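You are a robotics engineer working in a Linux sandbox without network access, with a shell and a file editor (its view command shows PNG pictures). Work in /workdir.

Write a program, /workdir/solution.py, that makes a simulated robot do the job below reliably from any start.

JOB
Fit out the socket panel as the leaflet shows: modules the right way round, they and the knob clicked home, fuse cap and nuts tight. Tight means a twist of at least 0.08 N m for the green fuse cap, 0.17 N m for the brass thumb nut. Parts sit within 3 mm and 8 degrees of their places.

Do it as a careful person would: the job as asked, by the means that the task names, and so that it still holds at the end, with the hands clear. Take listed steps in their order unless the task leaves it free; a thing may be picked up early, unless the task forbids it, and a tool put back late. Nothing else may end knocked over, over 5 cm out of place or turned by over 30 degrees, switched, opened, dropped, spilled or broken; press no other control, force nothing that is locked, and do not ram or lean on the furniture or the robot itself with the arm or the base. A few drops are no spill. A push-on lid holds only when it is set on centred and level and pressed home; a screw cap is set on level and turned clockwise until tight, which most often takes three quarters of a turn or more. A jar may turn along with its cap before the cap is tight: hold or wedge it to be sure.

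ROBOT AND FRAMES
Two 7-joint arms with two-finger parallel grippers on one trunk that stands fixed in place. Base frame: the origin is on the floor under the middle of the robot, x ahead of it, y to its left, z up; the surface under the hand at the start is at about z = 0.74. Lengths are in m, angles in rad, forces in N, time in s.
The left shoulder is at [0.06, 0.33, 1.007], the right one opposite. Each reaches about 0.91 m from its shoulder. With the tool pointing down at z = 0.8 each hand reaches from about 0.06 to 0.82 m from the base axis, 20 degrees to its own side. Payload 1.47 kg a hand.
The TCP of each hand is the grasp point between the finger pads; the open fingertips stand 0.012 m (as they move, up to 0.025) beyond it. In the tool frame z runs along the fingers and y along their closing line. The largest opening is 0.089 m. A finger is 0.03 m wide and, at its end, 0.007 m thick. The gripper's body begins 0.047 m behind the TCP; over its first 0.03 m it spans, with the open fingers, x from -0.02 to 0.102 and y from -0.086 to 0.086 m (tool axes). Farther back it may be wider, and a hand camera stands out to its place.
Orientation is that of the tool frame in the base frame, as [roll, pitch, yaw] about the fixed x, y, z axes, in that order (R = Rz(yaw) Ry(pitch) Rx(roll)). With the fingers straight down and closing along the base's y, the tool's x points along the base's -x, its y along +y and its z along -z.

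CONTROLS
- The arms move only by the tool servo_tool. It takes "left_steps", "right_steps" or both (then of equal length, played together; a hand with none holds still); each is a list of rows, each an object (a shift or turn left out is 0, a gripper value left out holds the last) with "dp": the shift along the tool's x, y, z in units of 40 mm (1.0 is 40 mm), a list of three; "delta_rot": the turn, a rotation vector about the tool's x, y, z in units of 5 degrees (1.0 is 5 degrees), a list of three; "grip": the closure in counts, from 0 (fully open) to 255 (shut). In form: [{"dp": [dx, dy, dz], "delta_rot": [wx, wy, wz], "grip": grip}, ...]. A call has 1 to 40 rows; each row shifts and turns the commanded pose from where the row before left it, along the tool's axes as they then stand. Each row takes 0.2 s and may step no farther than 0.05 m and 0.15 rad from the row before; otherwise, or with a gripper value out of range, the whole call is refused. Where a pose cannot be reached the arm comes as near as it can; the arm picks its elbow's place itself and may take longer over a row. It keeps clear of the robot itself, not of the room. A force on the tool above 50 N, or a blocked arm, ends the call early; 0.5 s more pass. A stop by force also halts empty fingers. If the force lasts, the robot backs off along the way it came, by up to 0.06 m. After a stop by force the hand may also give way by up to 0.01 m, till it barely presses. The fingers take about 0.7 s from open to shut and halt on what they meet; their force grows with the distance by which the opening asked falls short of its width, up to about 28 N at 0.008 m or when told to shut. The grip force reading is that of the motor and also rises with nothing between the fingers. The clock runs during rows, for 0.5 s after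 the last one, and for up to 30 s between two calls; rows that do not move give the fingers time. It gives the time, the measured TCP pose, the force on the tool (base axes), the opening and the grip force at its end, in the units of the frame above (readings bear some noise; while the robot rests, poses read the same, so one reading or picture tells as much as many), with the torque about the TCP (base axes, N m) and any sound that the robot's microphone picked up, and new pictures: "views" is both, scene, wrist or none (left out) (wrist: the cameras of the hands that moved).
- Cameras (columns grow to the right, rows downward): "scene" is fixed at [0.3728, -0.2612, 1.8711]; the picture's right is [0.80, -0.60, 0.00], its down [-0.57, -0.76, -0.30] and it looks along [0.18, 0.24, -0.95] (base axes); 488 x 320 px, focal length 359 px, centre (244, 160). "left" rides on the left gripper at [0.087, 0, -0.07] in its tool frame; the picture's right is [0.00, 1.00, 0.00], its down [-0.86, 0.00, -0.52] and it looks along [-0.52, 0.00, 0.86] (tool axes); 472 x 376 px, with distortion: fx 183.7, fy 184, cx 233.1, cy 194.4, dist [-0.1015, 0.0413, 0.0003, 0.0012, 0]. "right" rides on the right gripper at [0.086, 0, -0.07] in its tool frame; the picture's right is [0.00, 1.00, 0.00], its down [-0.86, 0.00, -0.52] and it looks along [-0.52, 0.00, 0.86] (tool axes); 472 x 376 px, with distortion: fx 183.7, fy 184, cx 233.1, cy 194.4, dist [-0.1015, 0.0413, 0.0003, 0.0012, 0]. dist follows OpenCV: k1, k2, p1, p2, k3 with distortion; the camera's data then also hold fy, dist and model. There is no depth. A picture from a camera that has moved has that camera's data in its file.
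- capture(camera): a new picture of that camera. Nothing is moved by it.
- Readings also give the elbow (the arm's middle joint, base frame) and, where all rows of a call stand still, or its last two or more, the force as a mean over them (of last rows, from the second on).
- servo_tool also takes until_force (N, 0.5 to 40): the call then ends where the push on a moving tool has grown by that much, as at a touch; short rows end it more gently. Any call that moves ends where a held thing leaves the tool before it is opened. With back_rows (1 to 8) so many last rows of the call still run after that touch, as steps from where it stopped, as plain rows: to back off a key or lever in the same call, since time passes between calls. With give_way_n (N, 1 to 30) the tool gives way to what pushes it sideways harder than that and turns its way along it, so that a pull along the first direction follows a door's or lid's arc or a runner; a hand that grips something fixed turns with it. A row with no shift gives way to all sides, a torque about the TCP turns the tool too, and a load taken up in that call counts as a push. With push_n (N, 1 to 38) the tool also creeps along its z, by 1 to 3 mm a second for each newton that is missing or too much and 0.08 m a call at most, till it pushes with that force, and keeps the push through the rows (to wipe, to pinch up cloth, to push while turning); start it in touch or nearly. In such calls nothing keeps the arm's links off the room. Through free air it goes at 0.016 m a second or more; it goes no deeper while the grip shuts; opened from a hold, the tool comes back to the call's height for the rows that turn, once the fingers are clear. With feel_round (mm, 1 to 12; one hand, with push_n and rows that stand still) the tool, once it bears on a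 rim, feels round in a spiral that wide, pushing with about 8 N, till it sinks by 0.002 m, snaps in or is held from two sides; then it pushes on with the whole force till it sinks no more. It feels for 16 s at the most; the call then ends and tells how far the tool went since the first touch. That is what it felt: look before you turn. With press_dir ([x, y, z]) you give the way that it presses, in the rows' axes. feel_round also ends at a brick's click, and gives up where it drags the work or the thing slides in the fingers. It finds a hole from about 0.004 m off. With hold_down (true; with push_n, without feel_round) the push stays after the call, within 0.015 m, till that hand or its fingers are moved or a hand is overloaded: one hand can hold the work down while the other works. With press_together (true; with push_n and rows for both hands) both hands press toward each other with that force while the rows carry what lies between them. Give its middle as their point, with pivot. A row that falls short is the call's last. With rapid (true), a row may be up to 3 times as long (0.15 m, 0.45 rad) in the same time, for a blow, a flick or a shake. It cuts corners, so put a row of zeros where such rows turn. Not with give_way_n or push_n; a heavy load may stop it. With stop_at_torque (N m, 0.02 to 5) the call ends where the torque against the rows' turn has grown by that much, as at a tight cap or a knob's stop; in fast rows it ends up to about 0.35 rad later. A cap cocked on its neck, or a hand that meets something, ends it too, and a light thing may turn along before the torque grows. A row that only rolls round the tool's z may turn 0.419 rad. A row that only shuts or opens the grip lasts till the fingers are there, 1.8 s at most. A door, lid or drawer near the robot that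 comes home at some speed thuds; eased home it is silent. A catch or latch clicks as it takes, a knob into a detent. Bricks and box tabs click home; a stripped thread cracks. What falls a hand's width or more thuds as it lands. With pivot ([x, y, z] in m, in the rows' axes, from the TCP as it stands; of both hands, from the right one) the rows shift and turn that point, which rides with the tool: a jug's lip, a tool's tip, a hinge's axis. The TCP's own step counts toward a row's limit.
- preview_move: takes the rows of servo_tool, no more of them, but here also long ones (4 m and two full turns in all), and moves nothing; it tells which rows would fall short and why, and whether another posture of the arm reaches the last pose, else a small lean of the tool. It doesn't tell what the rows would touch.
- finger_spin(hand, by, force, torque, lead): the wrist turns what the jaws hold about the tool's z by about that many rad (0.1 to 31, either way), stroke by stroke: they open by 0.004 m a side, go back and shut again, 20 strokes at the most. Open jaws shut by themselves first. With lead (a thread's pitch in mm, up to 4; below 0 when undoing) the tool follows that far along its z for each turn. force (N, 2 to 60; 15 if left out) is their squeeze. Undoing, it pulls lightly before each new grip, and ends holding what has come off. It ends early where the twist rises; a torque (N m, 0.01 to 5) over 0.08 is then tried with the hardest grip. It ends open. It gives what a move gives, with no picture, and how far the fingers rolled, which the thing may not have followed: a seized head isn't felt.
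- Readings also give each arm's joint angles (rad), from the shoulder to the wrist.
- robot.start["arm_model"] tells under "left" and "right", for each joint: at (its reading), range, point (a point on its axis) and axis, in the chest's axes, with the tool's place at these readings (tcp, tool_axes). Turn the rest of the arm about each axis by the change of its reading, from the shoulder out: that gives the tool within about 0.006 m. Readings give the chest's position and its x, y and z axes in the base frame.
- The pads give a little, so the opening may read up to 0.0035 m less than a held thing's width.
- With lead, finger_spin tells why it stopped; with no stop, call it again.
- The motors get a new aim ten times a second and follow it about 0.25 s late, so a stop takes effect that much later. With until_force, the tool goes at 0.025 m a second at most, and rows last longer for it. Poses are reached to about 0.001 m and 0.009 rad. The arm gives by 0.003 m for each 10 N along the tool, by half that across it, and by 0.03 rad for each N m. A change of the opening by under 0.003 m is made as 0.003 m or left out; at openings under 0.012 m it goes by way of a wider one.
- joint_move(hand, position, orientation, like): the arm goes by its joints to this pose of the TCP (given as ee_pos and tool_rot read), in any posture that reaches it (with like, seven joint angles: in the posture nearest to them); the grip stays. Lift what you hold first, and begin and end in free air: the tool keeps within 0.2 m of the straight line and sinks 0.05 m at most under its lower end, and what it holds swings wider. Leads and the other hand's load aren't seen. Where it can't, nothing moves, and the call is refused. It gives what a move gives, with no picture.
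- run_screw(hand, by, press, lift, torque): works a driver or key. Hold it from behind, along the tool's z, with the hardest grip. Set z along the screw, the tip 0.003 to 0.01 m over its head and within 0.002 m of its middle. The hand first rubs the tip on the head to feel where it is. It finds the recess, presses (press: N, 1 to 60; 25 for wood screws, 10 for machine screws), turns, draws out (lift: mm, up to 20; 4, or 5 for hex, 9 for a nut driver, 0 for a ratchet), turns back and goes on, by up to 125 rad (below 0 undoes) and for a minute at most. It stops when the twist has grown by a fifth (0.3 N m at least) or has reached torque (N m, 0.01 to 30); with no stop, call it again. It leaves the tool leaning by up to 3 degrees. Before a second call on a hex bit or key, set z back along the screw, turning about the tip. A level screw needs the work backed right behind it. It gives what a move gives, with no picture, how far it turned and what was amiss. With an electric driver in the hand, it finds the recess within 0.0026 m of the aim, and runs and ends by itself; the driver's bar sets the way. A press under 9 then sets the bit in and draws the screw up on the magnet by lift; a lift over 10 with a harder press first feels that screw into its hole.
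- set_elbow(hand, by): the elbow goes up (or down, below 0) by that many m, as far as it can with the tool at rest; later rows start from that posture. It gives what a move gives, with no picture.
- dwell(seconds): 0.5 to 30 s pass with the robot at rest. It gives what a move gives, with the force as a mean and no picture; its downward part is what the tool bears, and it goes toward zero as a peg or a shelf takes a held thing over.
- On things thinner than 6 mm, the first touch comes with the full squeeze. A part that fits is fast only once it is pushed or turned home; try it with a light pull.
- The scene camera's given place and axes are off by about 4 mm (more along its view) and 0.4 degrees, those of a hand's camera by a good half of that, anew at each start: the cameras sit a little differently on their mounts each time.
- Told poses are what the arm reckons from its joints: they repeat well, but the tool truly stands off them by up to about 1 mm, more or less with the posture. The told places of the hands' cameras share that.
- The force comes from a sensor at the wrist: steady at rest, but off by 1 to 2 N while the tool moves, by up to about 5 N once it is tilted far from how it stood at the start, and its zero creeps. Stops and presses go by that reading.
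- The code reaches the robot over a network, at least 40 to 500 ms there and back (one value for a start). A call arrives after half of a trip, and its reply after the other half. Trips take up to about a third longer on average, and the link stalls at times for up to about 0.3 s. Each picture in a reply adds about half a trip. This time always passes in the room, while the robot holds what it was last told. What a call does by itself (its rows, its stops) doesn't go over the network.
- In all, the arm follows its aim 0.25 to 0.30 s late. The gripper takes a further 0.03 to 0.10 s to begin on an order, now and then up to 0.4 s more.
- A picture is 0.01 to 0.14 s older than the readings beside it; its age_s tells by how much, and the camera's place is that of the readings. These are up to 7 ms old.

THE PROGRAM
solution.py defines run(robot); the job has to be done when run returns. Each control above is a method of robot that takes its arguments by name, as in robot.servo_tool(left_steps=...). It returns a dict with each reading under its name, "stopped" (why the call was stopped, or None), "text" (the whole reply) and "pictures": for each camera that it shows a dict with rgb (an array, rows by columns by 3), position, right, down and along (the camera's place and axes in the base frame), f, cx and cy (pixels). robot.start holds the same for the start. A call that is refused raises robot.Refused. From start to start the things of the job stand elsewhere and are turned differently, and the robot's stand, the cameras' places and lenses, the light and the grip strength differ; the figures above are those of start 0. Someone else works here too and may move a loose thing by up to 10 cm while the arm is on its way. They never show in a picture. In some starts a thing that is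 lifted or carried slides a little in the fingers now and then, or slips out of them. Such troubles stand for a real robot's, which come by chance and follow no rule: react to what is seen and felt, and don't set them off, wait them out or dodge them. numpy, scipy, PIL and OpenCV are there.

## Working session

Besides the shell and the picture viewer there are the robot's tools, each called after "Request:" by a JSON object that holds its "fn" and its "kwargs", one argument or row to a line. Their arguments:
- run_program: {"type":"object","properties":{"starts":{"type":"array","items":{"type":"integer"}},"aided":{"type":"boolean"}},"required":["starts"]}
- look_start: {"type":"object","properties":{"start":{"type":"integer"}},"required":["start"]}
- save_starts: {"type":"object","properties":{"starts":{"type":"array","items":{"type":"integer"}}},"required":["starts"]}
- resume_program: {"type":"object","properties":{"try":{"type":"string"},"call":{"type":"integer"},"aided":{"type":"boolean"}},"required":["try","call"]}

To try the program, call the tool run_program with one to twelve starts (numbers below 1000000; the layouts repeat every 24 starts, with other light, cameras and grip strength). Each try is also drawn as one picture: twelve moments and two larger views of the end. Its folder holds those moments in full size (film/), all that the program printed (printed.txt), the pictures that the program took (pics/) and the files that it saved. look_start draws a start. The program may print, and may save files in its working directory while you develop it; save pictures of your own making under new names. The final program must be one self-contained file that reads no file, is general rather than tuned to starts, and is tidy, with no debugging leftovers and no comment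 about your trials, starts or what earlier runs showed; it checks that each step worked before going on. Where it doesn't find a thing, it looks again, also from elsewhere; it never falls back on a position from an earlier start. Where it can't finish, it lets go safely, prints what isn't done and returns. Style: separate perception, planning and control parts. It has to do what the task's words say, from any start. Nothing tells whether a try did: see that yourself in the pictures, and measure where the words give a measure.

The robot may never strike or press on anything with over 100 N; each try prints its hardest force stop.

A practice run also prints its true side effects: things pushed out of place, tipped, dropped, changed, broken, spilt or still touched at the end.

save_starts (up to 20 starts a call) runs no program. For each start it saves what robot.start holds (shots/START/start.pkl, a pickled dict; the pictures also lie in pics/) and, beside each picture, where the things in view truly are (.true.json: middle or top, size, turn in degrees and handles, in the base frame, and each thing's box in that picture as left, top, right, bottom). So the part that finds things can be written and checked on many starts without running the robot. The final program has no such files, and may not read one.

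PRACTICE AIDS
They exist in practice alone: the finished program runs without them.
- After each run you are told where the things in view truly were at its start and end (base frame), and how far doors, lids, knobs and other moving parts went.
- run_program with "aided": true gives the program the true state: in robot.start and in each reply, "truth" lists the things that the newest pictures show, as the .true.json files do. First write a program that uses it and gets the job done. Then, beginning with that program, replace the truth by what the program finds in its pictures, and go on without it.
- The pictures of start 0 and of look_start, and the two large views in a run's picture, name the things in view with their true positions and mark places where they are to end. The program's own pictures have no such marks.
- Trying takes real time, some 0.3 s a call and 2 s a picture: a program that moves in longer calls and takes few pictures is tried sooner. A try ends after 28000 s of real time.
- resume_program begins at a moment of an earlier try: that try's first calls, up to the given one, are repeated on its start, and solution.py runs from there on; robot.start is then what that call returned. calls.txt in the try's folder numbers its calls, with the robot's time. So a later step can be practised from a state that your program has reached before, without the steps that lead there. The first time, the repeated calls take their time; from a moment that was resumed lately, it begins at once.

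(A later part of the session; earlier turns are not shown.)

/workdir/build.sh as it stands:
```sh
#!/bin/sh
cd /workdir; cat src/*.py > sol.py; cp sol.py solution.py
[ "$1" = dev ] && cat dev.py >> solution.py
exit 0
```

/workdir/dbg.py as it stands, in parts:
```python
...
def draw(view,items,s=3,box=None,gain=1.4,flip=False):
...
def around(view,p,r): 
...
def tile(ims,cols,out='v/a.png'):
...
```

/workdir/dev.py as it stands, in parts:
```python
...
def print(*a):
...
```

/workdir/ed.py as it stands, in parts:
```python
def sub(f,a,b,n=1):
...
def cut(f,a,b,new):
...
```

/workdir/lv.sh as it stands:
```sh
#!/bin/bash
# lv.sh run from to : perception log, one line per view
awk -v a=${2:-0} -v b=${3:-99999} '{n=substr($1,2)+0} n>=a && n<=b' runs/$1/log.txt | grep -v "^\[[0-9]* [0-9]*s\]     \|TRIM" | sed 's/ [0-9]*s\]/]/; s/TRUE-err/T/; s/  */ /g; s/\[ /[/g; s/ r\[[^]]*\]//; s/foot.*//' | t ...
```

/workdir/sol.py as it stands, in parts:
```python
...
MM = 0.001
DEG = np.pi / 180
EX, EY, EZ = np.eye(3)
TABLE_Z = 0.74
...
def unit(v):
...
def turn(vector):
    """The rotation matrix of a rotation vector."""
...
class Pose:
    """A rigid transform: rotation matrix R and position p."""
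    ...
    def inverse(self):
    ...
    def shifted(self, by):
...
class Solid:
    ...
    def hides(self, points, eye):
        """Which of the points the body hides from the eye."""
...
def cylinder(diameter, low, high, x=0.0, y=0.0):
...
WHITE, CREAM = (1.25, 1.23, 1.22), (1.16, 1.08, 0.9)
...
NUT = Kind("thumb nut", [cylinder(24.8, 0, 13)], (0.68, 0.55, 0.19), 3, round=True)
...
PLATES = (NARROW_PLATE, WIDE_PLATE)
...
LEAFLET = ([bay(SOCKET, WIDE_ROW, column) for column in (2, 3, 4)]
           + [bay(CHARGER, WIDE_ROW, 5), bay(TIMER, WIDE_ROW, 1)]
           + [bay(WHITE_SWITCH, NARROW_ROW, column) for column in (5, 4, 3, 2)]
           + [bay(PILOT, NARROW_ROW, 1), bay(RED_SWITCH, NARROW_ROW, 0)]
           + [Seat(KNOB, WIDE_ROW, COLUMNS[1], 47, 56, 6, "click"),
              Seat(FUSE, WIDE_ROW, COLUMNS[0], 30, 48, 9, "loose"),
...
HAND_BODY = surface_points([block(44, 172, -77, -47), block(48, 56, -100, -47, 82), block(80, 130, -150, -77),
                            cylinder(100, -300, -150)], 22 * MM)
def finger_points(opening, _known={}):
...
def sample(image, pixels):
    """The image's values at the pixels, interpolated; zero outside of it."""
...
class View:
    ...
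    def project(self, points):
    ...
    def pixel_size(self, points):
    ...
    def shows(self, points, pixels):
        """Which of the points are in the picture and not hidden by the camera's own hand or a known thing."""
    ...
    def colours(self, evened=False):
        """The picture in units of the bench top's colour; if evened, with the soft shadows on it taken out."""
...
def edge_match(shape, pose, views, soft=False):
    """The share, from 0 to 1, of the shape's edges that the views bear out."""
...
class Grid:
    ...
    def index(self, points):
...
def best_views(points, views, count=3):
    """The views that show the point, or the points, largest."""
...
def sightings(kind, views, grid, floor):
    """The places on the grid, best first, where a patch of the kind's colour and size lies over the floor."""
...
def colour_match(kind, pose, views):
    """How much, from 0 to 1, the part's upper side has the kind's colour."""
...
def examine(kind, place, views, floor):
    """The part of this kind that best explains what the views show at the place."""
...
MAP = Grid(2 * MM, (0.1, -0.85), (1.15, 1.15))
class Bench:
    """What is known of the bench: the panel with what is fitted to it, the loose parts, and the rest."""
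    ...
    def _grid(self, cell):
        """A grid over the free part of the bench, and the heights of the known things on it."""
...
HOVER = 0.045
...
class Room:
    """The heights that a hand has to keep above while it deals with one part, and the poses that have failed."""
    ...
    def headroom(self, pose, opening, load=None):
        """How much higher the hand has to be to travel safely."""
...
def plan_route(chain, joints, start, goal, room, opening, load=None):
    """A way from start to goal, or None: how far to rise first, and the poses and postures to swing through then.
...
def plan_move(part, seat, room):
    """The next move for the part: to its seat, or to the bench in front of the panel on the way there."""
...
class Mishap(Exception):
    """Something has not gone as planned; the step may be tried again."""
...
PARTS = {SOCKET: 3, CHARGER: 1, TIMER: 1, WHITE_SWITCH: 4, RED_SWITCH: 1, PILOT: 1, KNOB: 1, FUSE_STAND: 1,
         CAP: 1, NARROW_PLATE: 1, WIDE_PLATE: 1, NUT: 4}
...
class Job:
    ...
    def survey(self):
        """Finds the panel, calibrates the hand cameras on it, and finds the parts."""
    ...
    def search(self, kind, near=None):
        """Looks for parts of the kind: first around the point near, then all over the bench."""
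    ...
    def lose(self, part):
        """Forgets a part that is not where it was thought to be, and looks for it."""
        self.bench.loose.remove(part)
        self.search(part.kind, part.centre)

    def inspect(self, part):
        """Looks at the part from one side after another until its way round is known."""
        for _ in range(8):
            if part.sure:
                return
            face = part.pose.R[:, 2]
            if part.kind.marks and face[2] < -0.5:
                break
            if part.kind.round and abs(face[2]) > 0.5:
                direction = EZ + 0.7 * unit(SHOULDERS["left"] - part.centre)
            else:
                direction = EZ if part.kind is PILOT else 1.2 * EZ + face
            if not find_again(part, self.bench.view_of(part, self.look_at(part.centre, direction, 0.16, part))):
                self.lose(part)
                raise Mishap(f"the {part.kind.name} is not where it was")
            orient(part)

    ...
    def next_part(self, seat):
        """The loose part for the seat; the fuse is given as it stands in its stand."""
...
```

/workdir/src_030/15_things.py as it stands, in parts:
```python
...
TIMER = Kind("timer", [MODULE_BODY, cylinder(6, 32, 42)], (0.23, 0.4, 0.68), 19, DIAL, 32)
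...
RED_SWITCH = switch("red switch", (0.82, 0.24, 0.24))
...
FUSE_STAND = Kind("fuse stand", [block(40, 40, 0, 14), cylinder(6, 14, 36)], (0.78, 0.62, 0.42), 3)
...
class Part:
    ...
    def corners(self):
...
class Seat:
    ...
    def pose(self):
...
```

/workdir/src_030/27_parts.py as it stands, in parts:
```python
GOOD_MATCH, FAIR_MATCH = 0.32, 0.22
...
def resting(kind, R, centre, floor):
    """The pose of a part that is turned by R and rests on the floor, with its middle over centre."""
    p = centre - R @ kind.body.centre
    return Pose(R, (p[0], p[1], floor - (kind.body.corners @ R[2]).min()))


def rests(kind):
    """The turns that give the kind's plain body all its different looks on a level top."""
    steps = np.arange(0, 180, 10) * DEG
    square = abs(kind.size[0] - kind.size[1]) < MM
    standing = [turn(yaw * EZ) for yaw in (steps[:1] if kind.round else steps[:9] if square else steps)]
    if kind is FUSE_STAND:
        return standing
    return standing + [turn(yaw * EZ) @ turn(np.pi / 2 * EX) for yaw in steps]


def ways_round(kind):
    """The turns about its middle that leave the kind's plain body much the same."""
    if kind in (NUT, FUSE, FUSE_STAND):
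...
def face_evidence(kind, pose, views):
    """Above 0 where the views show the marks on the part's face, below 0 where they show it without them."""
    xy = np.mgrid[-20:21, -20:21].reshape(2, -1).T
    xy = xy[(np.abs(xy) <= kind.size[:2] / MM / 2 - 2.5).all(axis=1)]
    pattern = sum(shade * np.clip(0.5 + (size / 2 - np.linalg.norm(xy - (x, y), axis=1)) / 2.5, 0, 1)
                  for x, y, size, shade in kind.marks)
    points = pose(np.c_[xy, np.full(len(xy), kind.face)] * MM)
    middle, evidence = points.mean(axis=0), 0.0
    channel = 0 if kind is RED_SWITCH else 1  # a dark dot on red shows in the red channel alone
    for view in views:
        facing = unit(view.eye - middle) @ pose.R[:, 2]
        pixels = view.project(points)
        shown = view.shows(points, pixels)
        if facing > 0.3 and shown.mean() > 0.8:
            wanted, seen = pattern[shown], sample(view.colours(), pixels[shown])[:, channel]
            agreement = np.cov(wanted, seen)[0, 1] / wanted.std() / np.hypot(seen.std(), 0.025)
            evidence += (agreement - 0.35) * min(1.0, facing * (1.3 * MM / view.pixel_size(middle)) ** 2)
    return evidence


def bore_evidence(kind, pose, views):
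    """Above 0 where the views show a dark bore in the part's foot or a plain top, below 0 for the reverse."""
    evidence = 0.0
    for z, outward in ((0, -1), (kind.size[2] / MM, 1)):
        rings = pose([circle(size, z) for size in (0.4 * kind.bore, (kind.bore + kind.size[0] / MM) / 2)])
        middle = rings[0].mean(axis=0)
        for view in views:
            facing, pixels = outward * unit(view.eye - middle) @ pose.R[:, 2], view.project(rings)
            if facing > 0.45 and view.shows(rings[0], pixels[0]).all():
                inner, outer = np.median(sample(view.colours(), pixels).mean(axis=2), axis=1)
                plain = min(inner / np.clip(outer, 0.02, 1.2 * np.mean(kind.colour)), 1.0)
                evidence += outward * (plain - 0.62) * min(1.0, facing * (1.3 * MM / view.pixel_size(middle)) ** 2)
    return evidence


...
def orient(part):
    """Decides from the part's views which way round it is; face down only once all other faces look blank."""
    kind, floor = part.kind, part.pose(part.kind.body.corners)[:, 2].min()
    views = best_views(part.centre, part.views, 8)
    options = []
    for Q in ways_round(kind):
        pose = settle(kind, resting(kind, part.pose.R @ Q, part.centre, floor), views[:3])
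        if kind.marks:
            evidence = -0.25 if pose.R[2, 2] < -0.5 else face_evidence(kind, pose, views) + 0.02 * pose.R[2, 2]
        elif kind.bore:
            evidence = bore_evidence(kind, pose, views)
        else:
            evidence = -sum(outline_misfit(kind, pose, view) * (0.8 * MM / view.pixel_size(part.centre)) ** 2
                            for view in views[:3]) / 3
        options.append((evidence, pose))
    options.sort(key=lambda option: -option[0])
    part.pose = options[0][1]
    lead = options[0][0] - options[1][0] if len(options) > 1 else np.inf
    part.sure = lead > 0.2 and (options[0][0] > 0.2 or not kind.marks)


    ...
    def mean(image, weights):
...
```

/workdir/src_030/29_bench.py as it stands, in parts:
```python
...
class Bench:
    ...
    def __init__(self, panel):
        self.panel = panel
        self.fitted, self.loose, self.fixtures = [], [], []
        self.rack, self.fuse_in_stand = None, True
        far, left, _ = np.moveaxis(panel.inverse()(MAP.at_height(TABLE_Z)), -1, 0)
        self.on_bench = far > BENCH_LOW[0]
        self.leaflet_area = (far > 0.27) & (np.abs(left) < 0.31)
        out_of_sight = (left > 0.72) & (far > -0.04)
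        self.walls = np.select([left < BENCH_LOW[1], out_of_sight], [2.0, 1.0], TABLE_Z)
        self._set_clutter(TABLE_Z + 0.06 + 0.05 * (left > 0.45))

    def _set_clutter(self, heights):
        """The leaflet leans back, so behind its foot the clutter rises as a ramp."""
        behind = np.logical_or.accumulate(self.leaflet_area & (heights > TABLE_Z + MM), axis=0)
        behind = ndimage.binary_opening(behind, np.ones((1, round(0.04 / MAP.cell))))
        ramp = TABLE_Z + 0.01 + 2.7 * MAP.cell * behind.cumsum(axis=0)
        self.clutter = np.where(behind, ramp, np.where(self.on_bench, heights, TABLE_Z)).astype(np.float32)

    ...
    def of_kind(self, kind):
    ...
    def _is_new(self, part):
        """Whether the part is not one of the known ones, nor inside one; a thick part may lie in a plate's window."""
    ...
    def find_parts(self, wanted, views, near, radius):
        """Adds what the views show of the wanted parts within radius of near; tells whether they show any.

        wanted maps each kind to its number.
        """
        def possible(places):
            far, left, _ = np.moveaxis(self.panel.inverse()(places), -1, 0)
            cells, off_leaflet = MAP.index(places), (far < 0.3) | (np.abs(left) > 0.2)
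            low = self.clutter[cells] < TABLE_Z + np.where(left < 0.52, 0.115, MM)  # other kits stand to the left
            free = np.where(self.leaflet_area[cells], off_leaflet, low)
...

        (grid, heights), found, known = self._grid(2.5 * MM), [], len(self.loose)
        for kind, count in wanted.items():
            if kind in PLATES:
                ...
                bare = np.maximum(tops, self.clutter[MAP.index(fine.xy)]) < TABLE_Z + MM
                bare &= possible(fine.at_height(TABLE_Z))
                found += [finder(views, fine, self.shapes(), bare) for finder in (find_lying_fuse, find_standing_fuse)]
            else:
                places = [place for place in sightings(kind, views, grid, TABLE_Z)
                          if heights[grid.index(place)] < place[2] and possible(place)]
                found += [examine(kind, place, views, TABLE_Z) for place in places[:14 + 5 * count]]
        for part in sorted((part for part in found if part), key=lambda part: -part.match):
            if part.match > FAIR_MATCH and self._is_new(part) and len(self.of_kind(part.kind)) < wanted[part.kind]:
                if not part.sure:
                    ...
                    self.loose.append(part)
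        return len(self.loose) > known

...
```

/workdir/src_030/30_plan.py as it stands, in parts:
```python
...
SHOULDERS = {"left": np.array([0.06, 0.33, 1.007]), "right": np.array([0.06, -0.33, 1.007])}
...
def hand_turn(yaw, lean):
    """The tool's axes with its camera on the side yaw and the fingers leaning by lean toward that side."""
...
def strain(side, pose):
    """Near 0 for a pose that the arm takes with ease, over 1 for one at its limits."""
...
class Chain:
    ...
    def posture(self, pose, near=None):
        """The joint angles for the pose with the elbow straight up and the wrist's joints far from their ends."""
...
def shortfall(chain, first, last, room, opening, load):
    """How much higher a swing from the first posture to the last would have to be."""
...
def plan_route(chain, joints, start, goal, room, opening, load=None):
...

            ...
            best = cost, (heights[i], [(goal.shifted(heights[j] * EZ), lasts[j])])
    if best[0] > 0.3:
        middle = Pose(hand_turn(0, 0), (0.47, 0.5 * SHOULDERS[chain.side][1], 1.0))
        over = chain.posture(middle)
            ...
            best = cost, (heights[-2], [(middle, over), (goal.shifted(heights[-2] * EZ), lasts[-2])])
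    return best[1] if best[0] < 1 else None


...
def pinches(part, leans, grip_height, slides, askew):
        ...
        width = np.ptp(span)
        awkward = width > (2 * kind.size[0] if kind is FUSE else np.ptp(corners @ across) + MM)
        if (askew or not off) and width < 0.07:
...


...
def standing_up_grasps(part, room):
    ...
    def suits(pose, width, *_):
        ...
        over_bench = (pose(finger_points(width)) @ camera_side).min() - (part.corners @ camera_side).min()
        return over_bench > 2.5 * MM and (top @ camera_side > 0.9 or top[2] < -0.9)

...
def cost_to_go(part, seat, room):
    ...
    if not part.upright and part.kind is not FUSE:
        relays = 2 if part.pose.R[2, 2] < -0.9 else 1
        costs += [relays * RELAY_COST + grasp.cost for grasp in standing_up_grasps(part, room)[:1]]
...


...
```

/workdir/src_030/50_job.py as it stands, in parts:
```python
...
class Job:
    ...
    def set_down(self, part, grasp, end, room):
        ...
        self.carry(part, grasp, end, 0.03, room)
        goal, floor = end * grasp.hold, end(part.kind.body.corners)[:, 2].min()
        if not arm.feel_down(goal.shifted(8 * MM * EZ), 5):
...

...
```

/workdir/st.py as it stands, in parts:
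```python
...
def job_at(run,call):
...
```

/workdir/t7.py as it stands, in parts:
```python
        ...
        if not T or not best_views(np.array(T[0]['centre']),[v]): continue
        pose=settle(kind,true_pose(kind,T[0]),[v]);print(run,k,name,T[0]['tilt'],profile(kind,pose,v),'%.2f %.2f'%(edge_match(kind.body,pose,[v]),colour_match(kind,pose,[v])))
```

```bash
cd /workdir && cat > e.py <<'EOF'
from ed import *
sub('27_parts.py','''floor - (kind.body.corners @ R[2]).min()))''','''floor - (kind.shape.corners @ R[2]).min()))''')
sub('27_parts.py','''    if kind is FUSE_STAND:
        return standing
    return standing + [turn(yaw * EZ) @ turn(np.pi / 2 * EX) for yaw in steps]
''','''    if kind is FUSE_STAND:
        return standing
    if kind is TIMER:  # face down, it stands or leans on its shaft
        standing += [R @ turn(np.pi * EX) for R in standing]
        standing += [turn(yaw * EZ) @ turn(tilt * DEG * EX) for yaw in steps for tilt in (-151, 151)]
    return standing + [turn(yaw * EZ) @ turn(np.pi / 2 * EX) for yaw in steps]
''')
cut('27_parts.py','''    channel = 0 if kind is RED''','''def bore_evidence''','''    channel = 0 if kind in (RED_SWITCH, TIMER) else 1  # their marks stand out most in the red channel
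    shifts = 0.8 * np.mgrid[-1:2, -1:2].reshape(2, -1, 1).transpose(1, 2, 0)
    for view in views:
        facing = unit(view.eye - middle) @ pose.R[:, 2]
        pixels = view.project(points)
        shown = view.shows(points, pixels)
        if facing > 0.3 and shown.mean() > 0.8:
            if kind is TIMER:
                shown &= ~ROUND_THE_SHAFT.hides(pose.inverse()(points), pose.inverse()(view.eye))
            wanted, seen = unit(pattern[shown] - pattern[shown].mean()), sample(view.colours(), pixels[shown] + shifts)
            seen = seen[..., channel]
            contrast = np.hypot(seen.std(axis=1), 0.008 + 0.017 * seen.mean()) * np.sqrt(len(wanted))
            agreement = (seen @ wanted / contrast).max()
            evidence += (agreement - 0.35) * min(1.0, facing * (1.3 * MM / view.pixel_size(middle)) ** 2)
    return evidence


''')
sub('15_things.py','''PORTS =''','''ROUND_THE_SHAFT = cylinder(10, 30, 44)
PORTS =''')
sub('27_parts.py','''part.kind, part.pose(part.kind.body.corners)[:, 2].min()''','''part.kind, part.corners[:, 2].min()''')
sub('50_job.py','''end(part.kind.body.corners)[:, 2].min()''','''end(part.kind.shape.corners)[:, 2].min()''')
sub('30_plan.py','''else np.ptp(corners @ across) + MM)''','''else min(np.ptp(corners @ across), kind.size.max()) + MM)''')
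sub('30_plan.py','''(top @ camera_side > 0.9 or top[2] < -0.9)''','''max(top @ camera_side, -top[2]) > 0.85''')
sub('30_plan.py','''part.pose.R[2, 2] < -0.9 else''','''part.pose.R[2, 2] < -0.85 else''')
sub('29_bench.py','''places[:14 + 5 * count]]''','''places[:60]]''')
sub('29_bench.py','''        for kind, count in wanted.items():''','''        for kind in wanted:''')
cut('29_bench.py','''        for part in sorted((part for part in found if part), key=lambda part: -part.match):
            if part.match > FAIR''','''        return len(self.loose) > known''','''        found = [part for part in found if part and part.match > FAIR_MATCH]
        for part in found:
            if not part.sure:
                orient(part)
            misses = sum(kind is part.kind and np.linalg.norm(place - part.centre) < 0.02 for kind, place in self.misses)
            part.match += (GOOD_MATCH - FAIR_MATCH) * (bool(part.sure and part.kind.marks) - 0.4 * misses)
        for part in sorted(found, key=lambda part: -part.match):
            if part.match > GOOD_MATCH and self._is_new(part) and len(self.of_kind(part.kind)) < wanted[part.kind]:
                self.loose.append(part)
''')
sub('29_bench.py','''        self.rack, self.fuse_in_stand''','''        self.misses = []  # the kinds and places at which a close look did not bear a sighting out
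        self.rack, self.fuse_in_stand''')
EOF
python3 e.py; ./lg.sh 030_start37 270 292 | cut -c1-170; ./lg.sh 030_start42 690 716 | cut -c1-170
```

```text
280 view 42 left
280 HELD 0.55 tool d [0.8 -0. -0. ] r [0. -0. -0.] T [-0.4 0.1 -0.3] yaw -90.0 tilt 0 foot 0.786
280 PANEL [0.1 0.3 -0. ] 0.05
282 l 13 {uf: 4} p [529.2 -7.7 813.6] F [-0.4 0.2 0.5] w22.1 [row6: TOUCH]
282 OFFERED d[-0.1 0.4 14.8] r[-0.09, 0.11, 0.1]
283 l 5 {push_n: 10, feel_round: 4} p [528.2 -7.7 808.6] F [0. -0.5 1.1] w22.1 [the left went: [-0.0007, 0.0002, -0.0051], row5: SANK]
284 l 13 {push_n: 38, gw: 2} p [528.7 -8.1 798.2] F [-0.4 0.1 36.9] w22.1 [heard: snap]
285 l 8 {push_n: 1, gw: 1} p [528.6 -8. 798.2] F [2.4 -2.1 1.2] w22.1 
287 ===== the white switch at 28 mm in the narrow row real 1446
287 PLAN left (518.0 404.3 771.0 tw24 ln30) w35/49 -> (414.0 4.3 771.0 tw210 ln30) relay 3.11
287 PRINT Trying again: there is no clear way for the left arm.
288 PLAN left (524.3 407.1 766.8 tw204 ln-0) w35/49 -> (403.6 -5.3 766.8 tw-60 ln-0) relay 3.14
291 view 43 left
291 AGAIN True 0.54/0.36 d[0.3 0.7 0. ] r[-0.0, 0.0, 1.2] T [-0.2 0.7 0. ] yaw 114.0 tilt 90 foot 0.74
690 r 10 {stop_at_torque: 0.255} p [529.1 -169.8 809.6] F [2. 2.8 -0.3] Tz 0.03 G 28.2 w24.9 
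690 STROKE 9.43 +3.14 False
692 r 10 {stop_at_torque: 0.255} p [529.2 -170.1 809.4] F [0.2 2.5 0. ] Tz 0.02 G 27.9 w24.9 
692 STROKE 12.58 +3.14 False
694 r 10 {stop_at_torque: 0.255} p [529.2 -169.7 808.6] F [1.8 3.3 -0.4] Tz 0.03 G 28.3 w24.9 
694 STROKE 15.72 +3.15 False
696 r 10 {stop_at_torque: 0.255} p [529.3 -170.1 808.3] F [1.6 2.9 -0.4] Tz 0.03 G 27.9 w24.9 
696 STROKE 18.87 +3.15 False
698 r 10 {stop_at_torque: 0.255} p [529.3 -170.2 808.1] F [-0.6 1.9 -0.1] Tz 0.03 G 28.0 w24.9 
698 STROKE 22.02 +3.14 False
700 r 10 {stop_at_torque: 0.255} p [529.2 -169.5 807.9] F [1.1 3.9 1.3] Tz 0.02 G 27.5 w24.9 
700 STROKE 25.17 +3.15 False
702 r 10 {stop_at_torque: 0.255} p [529.3 -169.9 806.7] F [0.8 2.7 -0.2] Tz 0.04 G 28.1 w24.9 
702 STROKE 28.31 +3.15 False
704 r 10 {stop_at_torque: 0.255} p [529.3 -169.9 806.8] F [2. 2.4 -0.1] Tz 0.03 G 28.0 w24.9 
704 STROKE 31.46 +3.14 False
706 r 29 {stop_at_torque: 0.255} p [528.9 -169.9 806.3] F [1.9 2.4 -0.1] Tz 0.25 G 27.2 w24.9 
706 STROKE 34.61 +3.14 False
708 r 29 {stop_at_torque: 0.255} p [528.9 -170.3 806.2] F [-0.3 1.8 0.4] Tz -0.17 G 28.2 w23.9 [row6: the torque grew by the amount asked]
708 STROKE 37.74 +0.32 True
710 r 29 {stop_at_torque: 0.255} p [528.7 -170.6 806.3] F [-0.4 0.9 0.3] Tz -0.21 G 27.6 w23.9 [row7: the torque grew by the amount asked]
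710 STROKE 38.06 +0.34 True
712 ===== the thumb nut at -190 mm in the wide row real 2148
712 PLAN right (825.8 -231.9 770.9 tw-0 ln30) w25/39 -> (404.7 -8.7 770.9 tw105 ln30) relay 1.29
712 PRINT Trying again: there is no clear way for the right arm.
713 PLAN right (825.1 -237.4 770.5 tw30 ln40) w25/39 -> (405.2 -10.7 770.5 tw105 ln40) relay 1.42
713 PRINT Trying again: there is no clear way for the right arm.
714 PLAN right (826.6 -229.7 769.3 tw-15 ln50) w25/39 -> (376.5 -7.3 769.3 tw120 ln50) relay 1.56
```

```bash
cd /workdir && cat > e.py <<'EOF'
from ed import *
sub('50_job.py','''        self.bench.loose.remove(part)
        self.search(part.kind, part.centre)
''','''        self.bench.loose.remove(part)
        self.search(part.kind, part.centre)

    def miss(self, part):
        """Looks for a part that a close view does not show where it was thought to be."""
        self.bench.misses.append((part.kind, part.centre))
        self.lose(part)
        raise Mishap(f"the {part.kind.name} is not where it was")
''')
sub('50_job.py','''                self.lose(part)
                raise Mishap(f"the {part.kind.name} is not where it was")
''','''                self.miss(part)
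''')
sub('50_job.py','''            self.lose(part)
            raise Mishap(f"the {part.kind.name} is not where it was")
''','''            self.miss(part)
''')
EOF
python3 e.py; ./build.sh; grep -n "is not where" sol.py; sed -i 's/^    return U(io.BytesIO(zlib.decompress(open(f,.rb.).read()))).load()/    j=U(io.BytesIO(zlib.decompress(open(f,"rb").read()))).load();j.bench.__dict__.setdefault("misses",[]);return j/' st.py
cat > t20.py <<'EOF'
from st import *
ims=[]
for run,call,k in (('030_start37',287,8),('030_start42',712,17)):
    j=job_at(run,call);seat=LEAFLET[k];part=j.next_part(seat);room=Room(j.bench,part);m=plan_move(part,seat,room);arm=j.arms[m.grasp.side]
    g=(part.pose*m.grasp.hold).shifted(HOVER*EZ)
    print(run,m.cost,g.p,[round(room.headroom(g.shifted(h*EZ),m.grasp.opening),3) for h in (0,.04,.09,.13,.2)],plan_route(arm.chain,arm.joints,arm.pose,g,room,m.grasp.opening))
    im=cv2.applyColorMap(np.uint8(np.clip((room.tight-TABLE_Z)/0.3,0,1)*255),cv2.COLORMAP_JET)
    for p in g(np.vstack([finger_points(m.grasp.opening),HAND_BODY])):
        i,c=MAP.index(p);im[i,c]=255
    i,c=MAP.index(g.p);ims.append(cv2.resize(im[i-100:i+100,c-130:c+130][::-1,::-1],None,fx=2,fy=2,interpolation=0))
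cv2.imwrite('v/a.png',np.hstack(ims))
EOF
python3 t20.py
```

```text
1961:        """Forgets a part that is not where it was thought to be, and looks for it."""
1969:        raise Mishap(f"the {part.kind.name} is not where it was")
030_start37 3.109314665645282 [0.518  0.4043 0.816 ] [np.float64(-0.004), np.float64(-0.044), np.float64(-0.094), np.float64(-0.134), np.float64(-0.204)] None
030_start42 1.2920816274958773 [ 0.8258 -0.2319  0.8159] [np.float64(-0.003), np.float64(-0.043), np.float64(-0.093), np.float64(-0.133), np.float64(-0.203)] None
```

View /workdir/v/a.png

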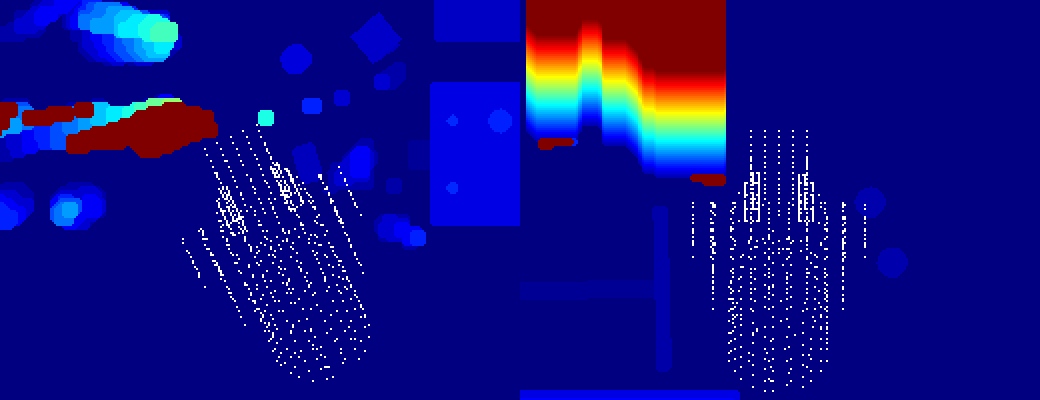

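```bash
cd /workdir && cat > e.py <<'EOF'
from ed import *
cut('30_plan.py','''    if best[0] > 0.3:
        middle''','''    return best[1] if best[0] < 1''','''    in_the_open = Pose(hand_turn(0, 0), (0.47, 0.5 * SHOULDERS[chain.side][1], 1.0))
    drawn_back = [end.shifted((in_the_open.p - end.p) / 2) for end in (goal, start)]
    for middle in [in_the_open] + [pose for pose in drawn_back if strain(chain.side, pose) < 1]:
        if best[0] <= 0.3:
            break
        over = chain.posture(middle)
        cost = 0.3 + 50 * sum(shortfall(chain, end, over, room, opening, load) for end in (firsts[-2], lasts[-2]))
        if cost < best[0]:
            best = cost, (heights[-2], [(middle, over), (goal.shifted(heights[-2] * EZ), lasts[-2])])
''')
sub('29_bench.py','''        self.leaflet_area = (far > 0.27) & (np.abs(left) < 0.31)
''','''        self.middle_area = np.abs(left) < 0.31
        self.leaflet_area = self.middle_area & (far > 0.27)
''')
sub('29_bench.py','''        """The leaflet leans back, so behind its foot the clutter rises as a ramp."""
''','''        """The leaflet leans back as a ramp from its foot on; seen against it, low things seem tall."""
        heights = np.where(self.middle_area, np.minimum(heights, TABLE_Z + 0.06), heights)
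''')
EOF
python3 e.py; ./build.sh; python3 t20.py | cut -c1-250; (python3 tsur.py 030_start37 030_start38 030_start40 030_start41 030_start42 030_start43 030_start45 030_start46 030_start47 > v/s1.txt 2>&1 &  python3 tsur.py 029_start24 029_start27 029_start31 029_start32 029_start33 029_start34 029_start35 029_start36 > v/s2.txt 2>&1; wait); cat v/s1.txt v/s2.txt
```

```text
030_start37 3.109314665645282 [0.518  0.4043 0.816 ] [np.float64(-0.004), np.float64(-0.044), np.float64(-0.094), np.float64(-0.134), np.float64(-0.204)] (np.float64(0.09), [(<sol.Pose object at 0x7fed11956690>, array([ 0.1069, -0.2359,  0.0426,  2.6
030_start42 1.2920816274958773 [ 0.8258 -0.2319  0.8159] [np.float64(-0.003), np.float64(-0.043), np.float64(-0.093), np.float64(-0.133), np.float64(-0.203)] (np.float64(0.09), [(<sol.Pose object at 0x7fed11968530>, array([ 0.252 ,  0.2471, -0.033 , 
030_start37 20 34s wie0.69 sot0.64 tib0.62 sot0.61 nae0.57 tir0.57 tht0.57 fup0.55 sot0.55 fud0.54 chr0.53 reh0.53 tht0.53? tht0.48? whh0.47 tht0.46? whh0.46 whh0.46 whh0.45 pit0.38 MISSING []
030_start38 19 24s wie0.70 whh0.68 whh0.68 sot0.67 nae0.67 sot0.65 sot0.63 fup0.63 tib0.58 whh0.57 tir0.56 whh0.53 fud0.53 pit0.50 reh0.49 tht0.49 chr0.48 tht0.45? tht0.41? MISSING ['thumb nut']
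030_start40 20 25s sot0.67 wie0.66 nae0.66 tir0.66 sot0.64 sot0.63 whh0.63 whh0.62 reh0.62 fup0.60 whh0.59 chr0.58 tht0.57? tht0.56? pit0.56 tib0.55 whh0.55~ fud0.54 tht0.51 tht0.47? MISSING []
030_start41 20 32s sot0.64 wie0.64 sot0.61 whh0.61 fup0.59 sot0.59 tht0.58 tib0.56 tir0.55 tht0.55? chr0.52 nae0.52 whh0.52 pit0.49 tht0.49? reh0.47 tht0.46? whh0.45 whh0.43 fud0.42 MISSING []
030_start42 20 26s nae0.74 wie0.72 sot0.67 sot0.66 sot0.65 tht0.60? fup0.59 tib0.59 whh0.58 tir0.57 whh0.54 tht0.54 chr0.53 reh0.53 whh0.52 fud0.52 whh0.51 pit0.50 tht0.48? tht0.46? MISSING []
030_start43 20 28s wie0.72 nae0.72 reh0.66 sot0.65 whh0.64 sot0.64 sot0.62 tht0.61? tib0.59 tht0.58? fup0.58 tir0.57 whh0.57 whh0.57 chr0.53 fud0.51 whh0.51 tht0.51 tht0.49? pit0.48 MISSING []
030_start45 20 30s wie0.67 nae0.66 sot0.65 sot0.64 reh0.63 tht0.62 whh0.58 whh0.58 tir0.56 whh0.56 pit0.55 tht0.54? fud0.54 tht0.54 fup0.53 chr0.53 tht0.52? tib0.51 whh0.51 sot0.50 MISSING []
030_start46 20 32s whh0.68 wie0.67 whh0.65 fup0.64 sot0.62 sot0.61 nae0.60 sot0.60 whh0.59 reh0.56 tib0.55 tht0.53? fud0.53 whh0.53 tir0.51 tht0.50? tht0.50 pit0.50 tht0.47 chr0.43 MISSING []
030_start47 20 27s nae0.74 wie0.71 whh0.69 reh0.67 sot0.63 tht0.63? sot0.62 whh0.62 fud0.62 whh0.61 sot0.61 fup0.60 tib0.58 pit0.56 tir0.56 chr0.56 tht0.53 tht0.52 whh0.51 tht0.49? MISSING []
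029_start24 20 26s reh0.67 sot0.66 sot0.65 sot0.63 tht0.63? wie0.63 tib0.63 nae0.62 tir0.62 fup0.61 whh0.57~ tht0.54? whh0.53 whh0.53 tht0.52? chr0.51 whh0.51 pit0.50 tht0.49 fud0.49 MISSING []
029_start27 20 24s reh0.69 sot0.69 whh0.68 wie0.65 sot0.65 sot0.65 whh0.64 nae0.63 whh0.61 tib0.58 tir0.58 tht0.57? tht0.57 fup0.57 chr0.56 whh0.54 tht0.54? fud0.52 tht0.52? pit0.39 MISSING []
029_start31 20 23s nae0.74 wie0.71 sot0.66 sot0.66 tht0.65? sot0.64 fup0.60 tir0.59 reh0.58~ tib0.58 whh0.56 whh0.55 chr0.54 tht0.54? fud0.52 whh0.51 tht0.51 whh0.50 pit0.49 tht0.48? MISSING []
029_start32 20 24s nae0.70 wie0.67 whh0.65 sot0.64 sot0.64 tht0.64? tht0.63 reh0.63 tir0.60 tht0.60? pit0.60 tib0.59 whh0.59 chr0.58 whh0.56 fup0.55 sot0.54 tht0.50? whh0.48 fud0.48 MISSING []
029_start33 20 24s nae0.73 wie0.73 sot0.68 reh0.67 sot0.66 fup0.61 sot0.61 tib0.59 whh0.59 whh0.58 tht0.58? pit0.57 tht0.56? fud0.56 tir0.55 whh0.54 chr0.52 tht0.51 tht0.48? whh0.47~ MISSING []
029_start34 20 29s nae0.72 wie0.71 sot0.69 whh0.68 sot0.67 whh0.64 sot0.62 reh0.61 tir0.59 tht0.58? tht0.58? tib0.57 chr0.57 tht0.57 fup0.55 tht0.54? fud0.54 whh0.52 pit0.50 whh0.50 MISSING []
029_start35 20 28s wie0.71 nae0.70 reh0.67 sot0.67 sot0.65 fup0.64 sot0.63 whh0.61 tib0.60 whh0.59 tir0.58 tht0.56? whh0.55 fud0.55 tht0.55 tht0.54? tht0.54 whh0.51 chr0.50 pit0.46 MISSING []
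029_start36 20 28s nae0.73 wie0.71 sot0.66 sot0.64 sot0.62 whh0.60 reh0.59 tht0.58 tib0.57 whh0.57 tht0.56? tir0.54 whh0.53 tht0.52 pit0.52 fud0.50 whh0.49~ tht0.48? fup0.46 chr0.46 MISSING []
```

```bash
cd /workdir && cat > t18.py <<'EOF'
from tsur import *
import sol
vs,P,T=survey('030_start38');b=Bench(P)
grid,h=b._grid(2.5*MM)
ims=[]
for s in sightings(NUT,vs,grid,TABLE_Z)[:12]:
    p=examine(NUT,s,vs,TABLE_Z);near=best_views(s,vs);print(s,(P.inverse()(s)*1000).round(),'%.2f'%p.match,'%.2f %.2f'%(edge_match(p.kind.body,p.pose,near),colour_match(p.kind,p.pose,near)))
    if s[1]<0 and p.match<.35: ims+=[cv2.resize(draw(v,[(NUT.shape,p.pose)],s=200/40,box=around(v,s,40),gain=170/np.percentile(v.image,85)),(400,400)) for v in near]
if ims: tile(ims,3)
EOF
python3 t18.py; grep SURVEY runs/030_start38/log.txt | grep -o "thumb nut[^)]*"; ./lv.sh 030_start37 178 235 | grep -v "^[0-9]* v [0-9]* [a-z]* *$"
```

```text
[ 0.7646 -0.23    0.7491] [ 203. -250.    9.] 0.49 0.56 0.75
[ 0.7871 -0.2775  0.7491] [ 225. -297.    9.] 0.45 0.58 0.60
[ 0.8946 -0.18    0.7491] [ 333. -200.    9.] 0.56 0.67 0.70
[ 0.8396 -0.2925  0.7491] [ 278. -312.    9.] 0.41 0.57 0.53
[0.4221 0.09   0.7491] [-140.   70.    9.] 0.20 0.43 0.23
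[1.0396 0.2    0.7491] [477. 180.   9.] 0.13 0.38 0.13
thumb nut', '0.49', 76, -22
thumb nut', '0.45', 78, -27
thumb nut', '0.41', 84, -29
PRINT Trying again: the left arm was stopped (left hand): the held thing left the tool. 
184 v 27 left POSTURE-DIFF [27. 0. -0. 126. -9. 67. 151.] 
188 v 29 left SEARCHED white switch [('0.37', '', array([529.6, 407.4, 751. ]), 'T [-0.2 0.2 0. ] yaw 114.0 tilt 90  
190 v 30 left AGAIN False 0.14/0.28 d[0. 0. 0.]  
199 v 33 left SEARCHED white switch [('0.37', '', array([529.6, 407.4, 751. ]), 'T [-0.2 0.2 0. ] yaw 114.0 tilt 90  PRINT Trying again: the white switch is not where it was. 
202 v 34 left AGAIN True 0.53/0.47 d[-0.1 0.1 -0. ] T [-0.7 0.7 0. ] yaw 156.0 tilt 90  ORIENT True [-0.9 0.4 -0. ] [0.4 0.9 0. ] PLAN left (435.2 197.9 767.1 tw-23 ln0) w32/46 -> (402.8 -0.0 767.1 tw-30 ln0) relay 2.17 
205 v 35 left AGAIN True 0.58/0.40 d[-0.1 -0.2 -0. ] T [-0.6 0.7 0. ] yaw 156.0 tilt 90  
215 v 36 left HELD 0.47 tool d [-0.2 -0.1 0. ] r [-0. 0. 0.] T [-0. 0.6 0.1] yaw -115.0 tilt 90  PLAN right (394.6 4.6 770.0 tw150 ln-18) w32/46 -> (347.7 -18.4 765.6 tw105 ln72) relay 1.29 
223 v 37 right AGAIN True 0.62/0.88 d[0.6 -0.6 0. ] T [0.4 -0. 0. ] yaw 150.0 tilt 90  Traceback (most recent call last):
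  File "/workdir/t18.py", line 7, in <module>
    p=examine(NUT,s,vs,TABLE_Z);near=best_views(s,vs);print(s,(P.inverse()(s)*1000).round(),'%.2f'%p.match,'%.2f %.2f'%(edge_match(p.kind.body,p.pose,near),colour_match(p.kind,p.pose,near)))
                                                                                                   ^^^^^^^
AttributeError: 'NoneType' object has no attribute 'match'
```

```bash
cd /workdir && grep "SEARCHED" runs/030_start37/log.txt | cut -c1-420; sed -i 's/s\/foot\.\*\/\//s\/foot [0-9.]*\/\/g/' lv.sh; ls -d runs/*/ | grep -E "02[1-9]|030" | while read r; do [ -f $r/v013.pkl ] && grep -q SURVEY $r/log.txt && echo -n "$(basename $r) "; done
cat > t21.py <<'EOF'
from tsur import *
for r in sys.argv[1:]:
    vs,P,T=survey(r);b=Bench(P);grid,h=b._grid(2.5*MM);out=[]
    for kind in PARTS:
        if kind in PLATES or kind.colour==WHITE: continue
        for s in sightings(kind,vs,grid,TABLE_Z)[:60]:
            if b.leaflet_area[MAP.index(s)]:
                p=examine(kind,s,vs,TABLE_Z)
                if p and p.match>.2: out.append('%s%.2f(%d,%d)'%(kind.name[:6],p.match,*(P.inverse()(p.centre)[:2]*1000)))
    print(r,*out,flush=True)
EOF
```

```text
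[188 346s] SEARCHED white switch  [('0.37', '', array([529.6, 407.4, 751. ]), 'TRUE-err [-0.2  0.2  0. ] yaw 114.0 tilt 90 foot 0.74'), ('0.36', '', array([505.5, 310.9, 755.5]), 'TRUE-err [-0.5 -0.1  0.5] yaw -92.0 tilt 0 foot 0.74'), ('0.44', '', array([381.3, 213. , 751. ]), 'TRUE-err [ 2.2  0.7 -0. ] yaw 145.0 tilt 90 foot 0.74')]
[199 375s] SEARCHED white switch  [('0.37', '', array([529.6, 407.4, 751. ]), 'TRUE-err [-0.2  0.2  0. ] yaw 114.0 tilt 90 foot 0.74'), ('0.36', '', array([505.5, 310.9, 755.5]), 'TRUE-err [-0.5 -0.1  0.5] yaw -92.0 tilt 0 foot 0.74'), ('0.44', '', array([435.3, 197.9, 751. ]), 'TRUE-err [-0.5  0.7  0. ] yaw 156.0 tilt 90 foot 0.74')]
022_start16 023_start16 023_start17 023_start18 023_start20 023_start21 023_start22 023_start23 025_start0 025_start1 025_start2 025_start3 026_start4 026_start5 026_start6 026_start7 027_start19 027_start20 027_start24 027_start25 027_start26 027_start27 027_start28 027_start29 027_start30 027_start31 028_start26 028_start27 028_start31 029_start24 029_start27 029_start31 029_start32 029_start33 029_start34 029_start35 029_start36 030_start37 030_start38 030_start39 030_start40 030_start41 030_start42 030_start43 030_start44 030_start45 030_start46 030_start47 
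```

```bash
cd /workdir && for s in 39 44; do tail -4 runs/030_start$s/log.txt | cut -c1-220; done; (python3 t21.py 023_start1{6,7,8} 025_start{0,1,2,3} 026_start{4,5,6,7} 029_start3{2,3,4} > v/s1.txt 2>&1 & python3 t21.py 029_start3{5,6} 030_start{37,38,39,40,41,42,43,44,45,46,47} > v/s2.txt 2>&1; wait); cat v/s1.txt v/s2.txt
```

```text
[61 142s] TRIM d[0.2 1.5 0.4] r[0.12, 0.02, -0.15] -> d[-0.6 -0.1  0.2] r[0.11, -0.05, -0.15]
[62 144s]     servo r 5 {'until_force': 5} p [ 472.3 -243.8  783.1] F [-0.4 -0.2  0.4] w56.1 q [ 13  10  -1 139   1  30 -72] 
[63 146s]     servo r 1  p [ 472.3 -244.   783.6] F [ 0.1 -0.3  0.6] w41.8 q [ 13  10  -1 139   0  31 -72] 
[64 147s]     servo r 2  p [ 471.9 -243.8  813.7] F [-0.4 -0.4  0.2] w41.8 q [ 13   6  -1 138   0  36 -72] 
[85 192s] TRIM d[ 0.6  0.3 -0.1] r[-0.0, 0.17, -0.13] -> d[ 0.6  0.3 -0.1] r[-0.0, 0.17, -0.13]
[86 192s]   view 20 right
[87 195s]     joint r 0  p [ 565.6 -350.7  909.9] F [ 0.   0.4 -0.6] w88.8 q [  3  18  -1 102 -10  71 141] 
[87 195s] TRIM d[-0.2  0.1 -0.2] r[0.09, -0.06, -0.22] -> d[-0.2  0.1 -0.2] r[0.09, -0.06, -0.22]
023_start16 pilot 0.25(280,-265) fuse s0.24(364,5) thumb 0.56(283,-262)
023_start17
023_start18 thumb 0.46(271,-252)
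025_start0 fuse s0.25(354,-41) thumb 0.60(325,-308)
025_start1
025_start2 fuse s0.27(400,5) fuse c0.60(297,259) thumb 0.28(483,45)
025_start3 pilot 0.24(279,-258) fuse s0.22(358,-21) fuse s0.25(417,-1) thumb 0.51(282,-255)
026_start4 fuse s0.24(456,40)
026_start5 pilot 0.51(317,304) fuse s0.25(375,-55) thumb 0.22(313,299)
026_start6 pilot 0.25(341,-232) thumb 0.65(343,-227)
026_start7 fuse s0.30(384,-42) fuse s0.23(380,61) fuse s0.25(425,83) thumb 0.63(358,-304) thumb 0.57(289,-224)
029_start32 fuse s0.23(408,-59)
029_start33 pilot 0.28(288,-278) thumb 0.58(292,-276)
029_start34 fuse c0.55(305,284)
029_start35 pilot 0.25(269,-279) fuse s0.24(361,-17) thumb 0.54(272,-277)
029_start36 pilot 0.21(295,-292) fuse s0.23(390,-58) thumb 0.48(299,-289)
030_start37 pilot 0.28(279,-199) pilot 0.21(274,-244) thumb 0.57(281,-195) thumb 0.46(279,-245)
030_start38 pilot 0.21(331,-203) thumb 0.56(334,-199)
030_start39 timer 0.26(376,-60)
030_start40 pilot 0.26(280,-266) fuse s0.21(362,6) thumb 0.56(282,-262)
030_start41
030_start42 timer 0.28(369,-64) fuse s0.23(367,59) thumb 0.46(272,-251)
030_start43 fuse s0.21(384,52) thumb 0.49(307,-293)
030_start44 fuse s0.21(373,-34)
030_start45 pilot 0.24(308,-290) timer 0.22(380,-69) fuse s0.21(392,61) fuse s0.22(439,83) thumb 0.52(311,-287)
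030_start46 fuse s0.20(373,-22)
030_start47 fuse s0.29(410,22) fuse s0.32(461,38)
```

```bash
cd /workdir && cat > e.py <<'EOF'
from ed import *
cut('29_bench.py','''        def possible(places):''','''        (grid, heights), found, known''','''        def possible(kind, places):
            far, left, _ = np.moveaxis(self.panel.inverse()(places), -1, 0)
            cells, off_its_pictures = MAP.index(places), (far < 0.31) | (np.abs(left) > 0.15)
            low = self.clutter[cells] < TABLE_Z + np.where(left < 0.52, 0.115, MM)  # other kits stand to the left
            free = np.where(self.leaflet_area[cells], off_its_pictures & (min(kind.colour) < 1), low)
            return free & (np.linalg.norm((places - near)[..., :2], axis=-1) < radius)

''')
sub('29_bench.py','possible(fine.at','possible(kind, fine.at')
sub('29_bench.py','possible(place)]','possible(kind, place)]')
sub('29_bench.py','''        wanted maps each kind to its number.
''','''        wanted maps each kind to its number. Pale parts are not looked for on the leaflet.
''')
EOF
python3 e.py; ./build.sh; cat exp_drop.py exp_slip.py res.py; ps aux --sort=-rss | head -5 | cut -c1-200; free -m
```

```text
_NM={'socket':'socket','charger':'charger','timer':'blue timer','white switch':'white switch','red switch':'red switch','pilot light':'pilot','timer knob':'knob','fuse':'cartridge','fuse cap':'fuse cap','thumb nut':'thumb','narrow plate':'narrow cover','wide plate':'wide cover'}
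_rng=np.random.default_rng(DEV.get('seed',0));_D=dict(seat=None,spots=[],start=None)
_offer=Job.offer
def _offer2(job,part,grasp,seat,end,room):
    if _D['spots']:
        spot=_D['spots'].pop(0);arm=job.arms[grasp.side];held=arm.pose*grasp.hold.inverse()
        if spot!='here':
            if spot=='way': p=held.p+(end.p-held.p)*_rng.uniform(.1,1.)+_rng.normal(0,.01,3);z=.8+_rng.uniform(0,.02)
            else: p=job.bench.panel(np.r_[spot[:2],0]*MM);z=spot[2]*MM
            goal=arm.aim.shifted(np.r_[p[:2]-held.p[:2],z-held.p[2]])
            job.travel(arm,goal,room,load=grasp.hold.inverse()(part.kind.skin))
        arm.set_opening(arm.opening+.012);arm.set_opening(0)
        log('DROPPED',part.kind.name,'at',job.bench.panel.inverse()((arm.pose*grasp.hold.inverse()).p)*1000)
        raise Mishap('dropped on purpose')
    return _offer(job,part,grasp,seat,end,room)
Job.offer=_offer2
_wrap(Job,'search',lambda r,c,s,kind,near=None:log('TRUTH',[(t['centre'],t['yaw'],t['tilt']) for t in _S['truth'] if _NM.get(kind.name,'?') in t['name']]))
_fill3=Job.fill
def _fill4(job,seat):
    if seat in job.done: return
    _D.update(seat=seat,spots=list(DEV['drops'].get(LEAFLET.index(seat),[])));_S['skips']=min(_S.get('skips',0),0)
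    _fill3(job,seat)
    if seat is LEAFLET[DEV.get('last',19)]: raise GivenUp('end of experiment')
Job.fill=_fill4
_NM={'socket':'socket','charger':'charger','timer':'blue timer','white switch':'white switch','red switch':'red switch','pilot light':'pilot','timer knob':'knob','fuse':'cartridge','fuse cap':'fuse cap','thumb nut':'thumb','narrow plate':'narrow cover','wide plate':'wide cover'}
_D=dict(left=0,rng=None)
_offer=Job.offer
def _offer2(job,part,grasp,seat,end,room):
    if _D['left']:
        _D['left']-=1;arm=job.arms[grasp.side];rng=_D['rng']=_D['rng'] or np.random.default_rng(int(arm.pose.p[0]*1e5)+DEV.get('seed',0))
        load=grasp.hold.inverse()(part.kind.skin);goal=end.shifted(((seat.rim-seat.foot)*MM+.016)*EZ)*grasp.hold
        rise,swings=plan_route(arm.chain,arm.joints,arm.pose,goal,room,arm.opening,load)
        if rise: arm.rise(rise)
        f=rng.uniform(*DEV.get('span',(.05,.92)));q0,q1=arm.joints,swings[0][1]
        q=q0+f*(q1-q0);a=arm.chain.follow(q)[0];d=unit(arm.chain.follow(q+.01*(q1-q0))[0].p-a.p)
        arm.swing(a,q);v=rng.uniform(*DEV.get("v",(.03,.12)))
        rows=arm._straight(arm.aim.shifted(d*v*.6),v*.2+1e-4);rows[0]['grip']=closure(arm.opening+.012);arm.rows(rows);arm.rise(.02);arm.set_opening(0)
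        log('DROPPED',part.kind.name,'at',job.bench.panel.inverse()((a*grasp.hold.inverse()).p)*1000)
        raise Mishap('dropped on purpose')
    return _offer(job,part,grasp,seat,end,room)
Job.offer=_offer2
_wrap(Job,'search',lambda r,c,s,kind,near=None:log('TRUTH',[(t['centre'],t['yaw'],t['tilt']) for t in _S['truth'] if _NM.get(kind.name,'?') in t['name']]))
_fill3=Job.fill
def _fill4(job,seat):
    k=LEAFLET.index(seat)
    if seat in job.done or k not in DEV.get('only',range(20)): return
    _D.update(left=DEV['drops'].get(k,0));_S['skips']=min(_S.get('skips',0),0);_D['n0']=_S['n']
    _fill3(job,seat)
Job.fill=_fill4
_adv=Job.advance
def _adv2(job,seat,failed):
    if _S['n']-_D['n0']>DEV.get('calls',170): raise GivenUp('too long')
    return _adv(job,seat,failed)
Job.advance=_adv2
# res.py RUN k : builds a dev solution that resumes before seat k
import sys,glob,base64,os
os.system('./build.sh dev')
f=sorted(glob.glob('runs/%s/state%02d_*.bin'%(sys.argv[1],int(sys.argv[2]))))[0];n=int(f.split('_')[-1][:-4])
open('solution.py','a').write('\n_resume(%r,%d)\n'%(base64.b64encode(open(f,'rb').read()).decode(),n)+''.join(a+'\n' for a in sys.argv[3:]))
print('resume try',sys.argv[1],'call',n,os.path.getsize('solution.py'))
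USER       PID %CPU %MEM    VSZ   RSS TTY      STAT START   TIME COMMAND
root         1  1.0  0.3  65656 13708 ?        S<Ll 07:23   2:01 /process_api --firecracker-init --addr 0.0.0.0:2024 --max-ws-buffer-size 32768 --block-local-connections --log-vsock-port 5002 --contro
agent    27212  0.0  0.1   7112  4236 ?        R    10:36   0:00 ps aux --sort=-rss
agent    27214  0.0  0.0   7696  3360 ?        S    10:36   0:00 cut -c1-200
               total        used        free      shared  buff/cache   available
Mem:            3984         350        3090          13         776        3633
Swap:              0           0           0
```

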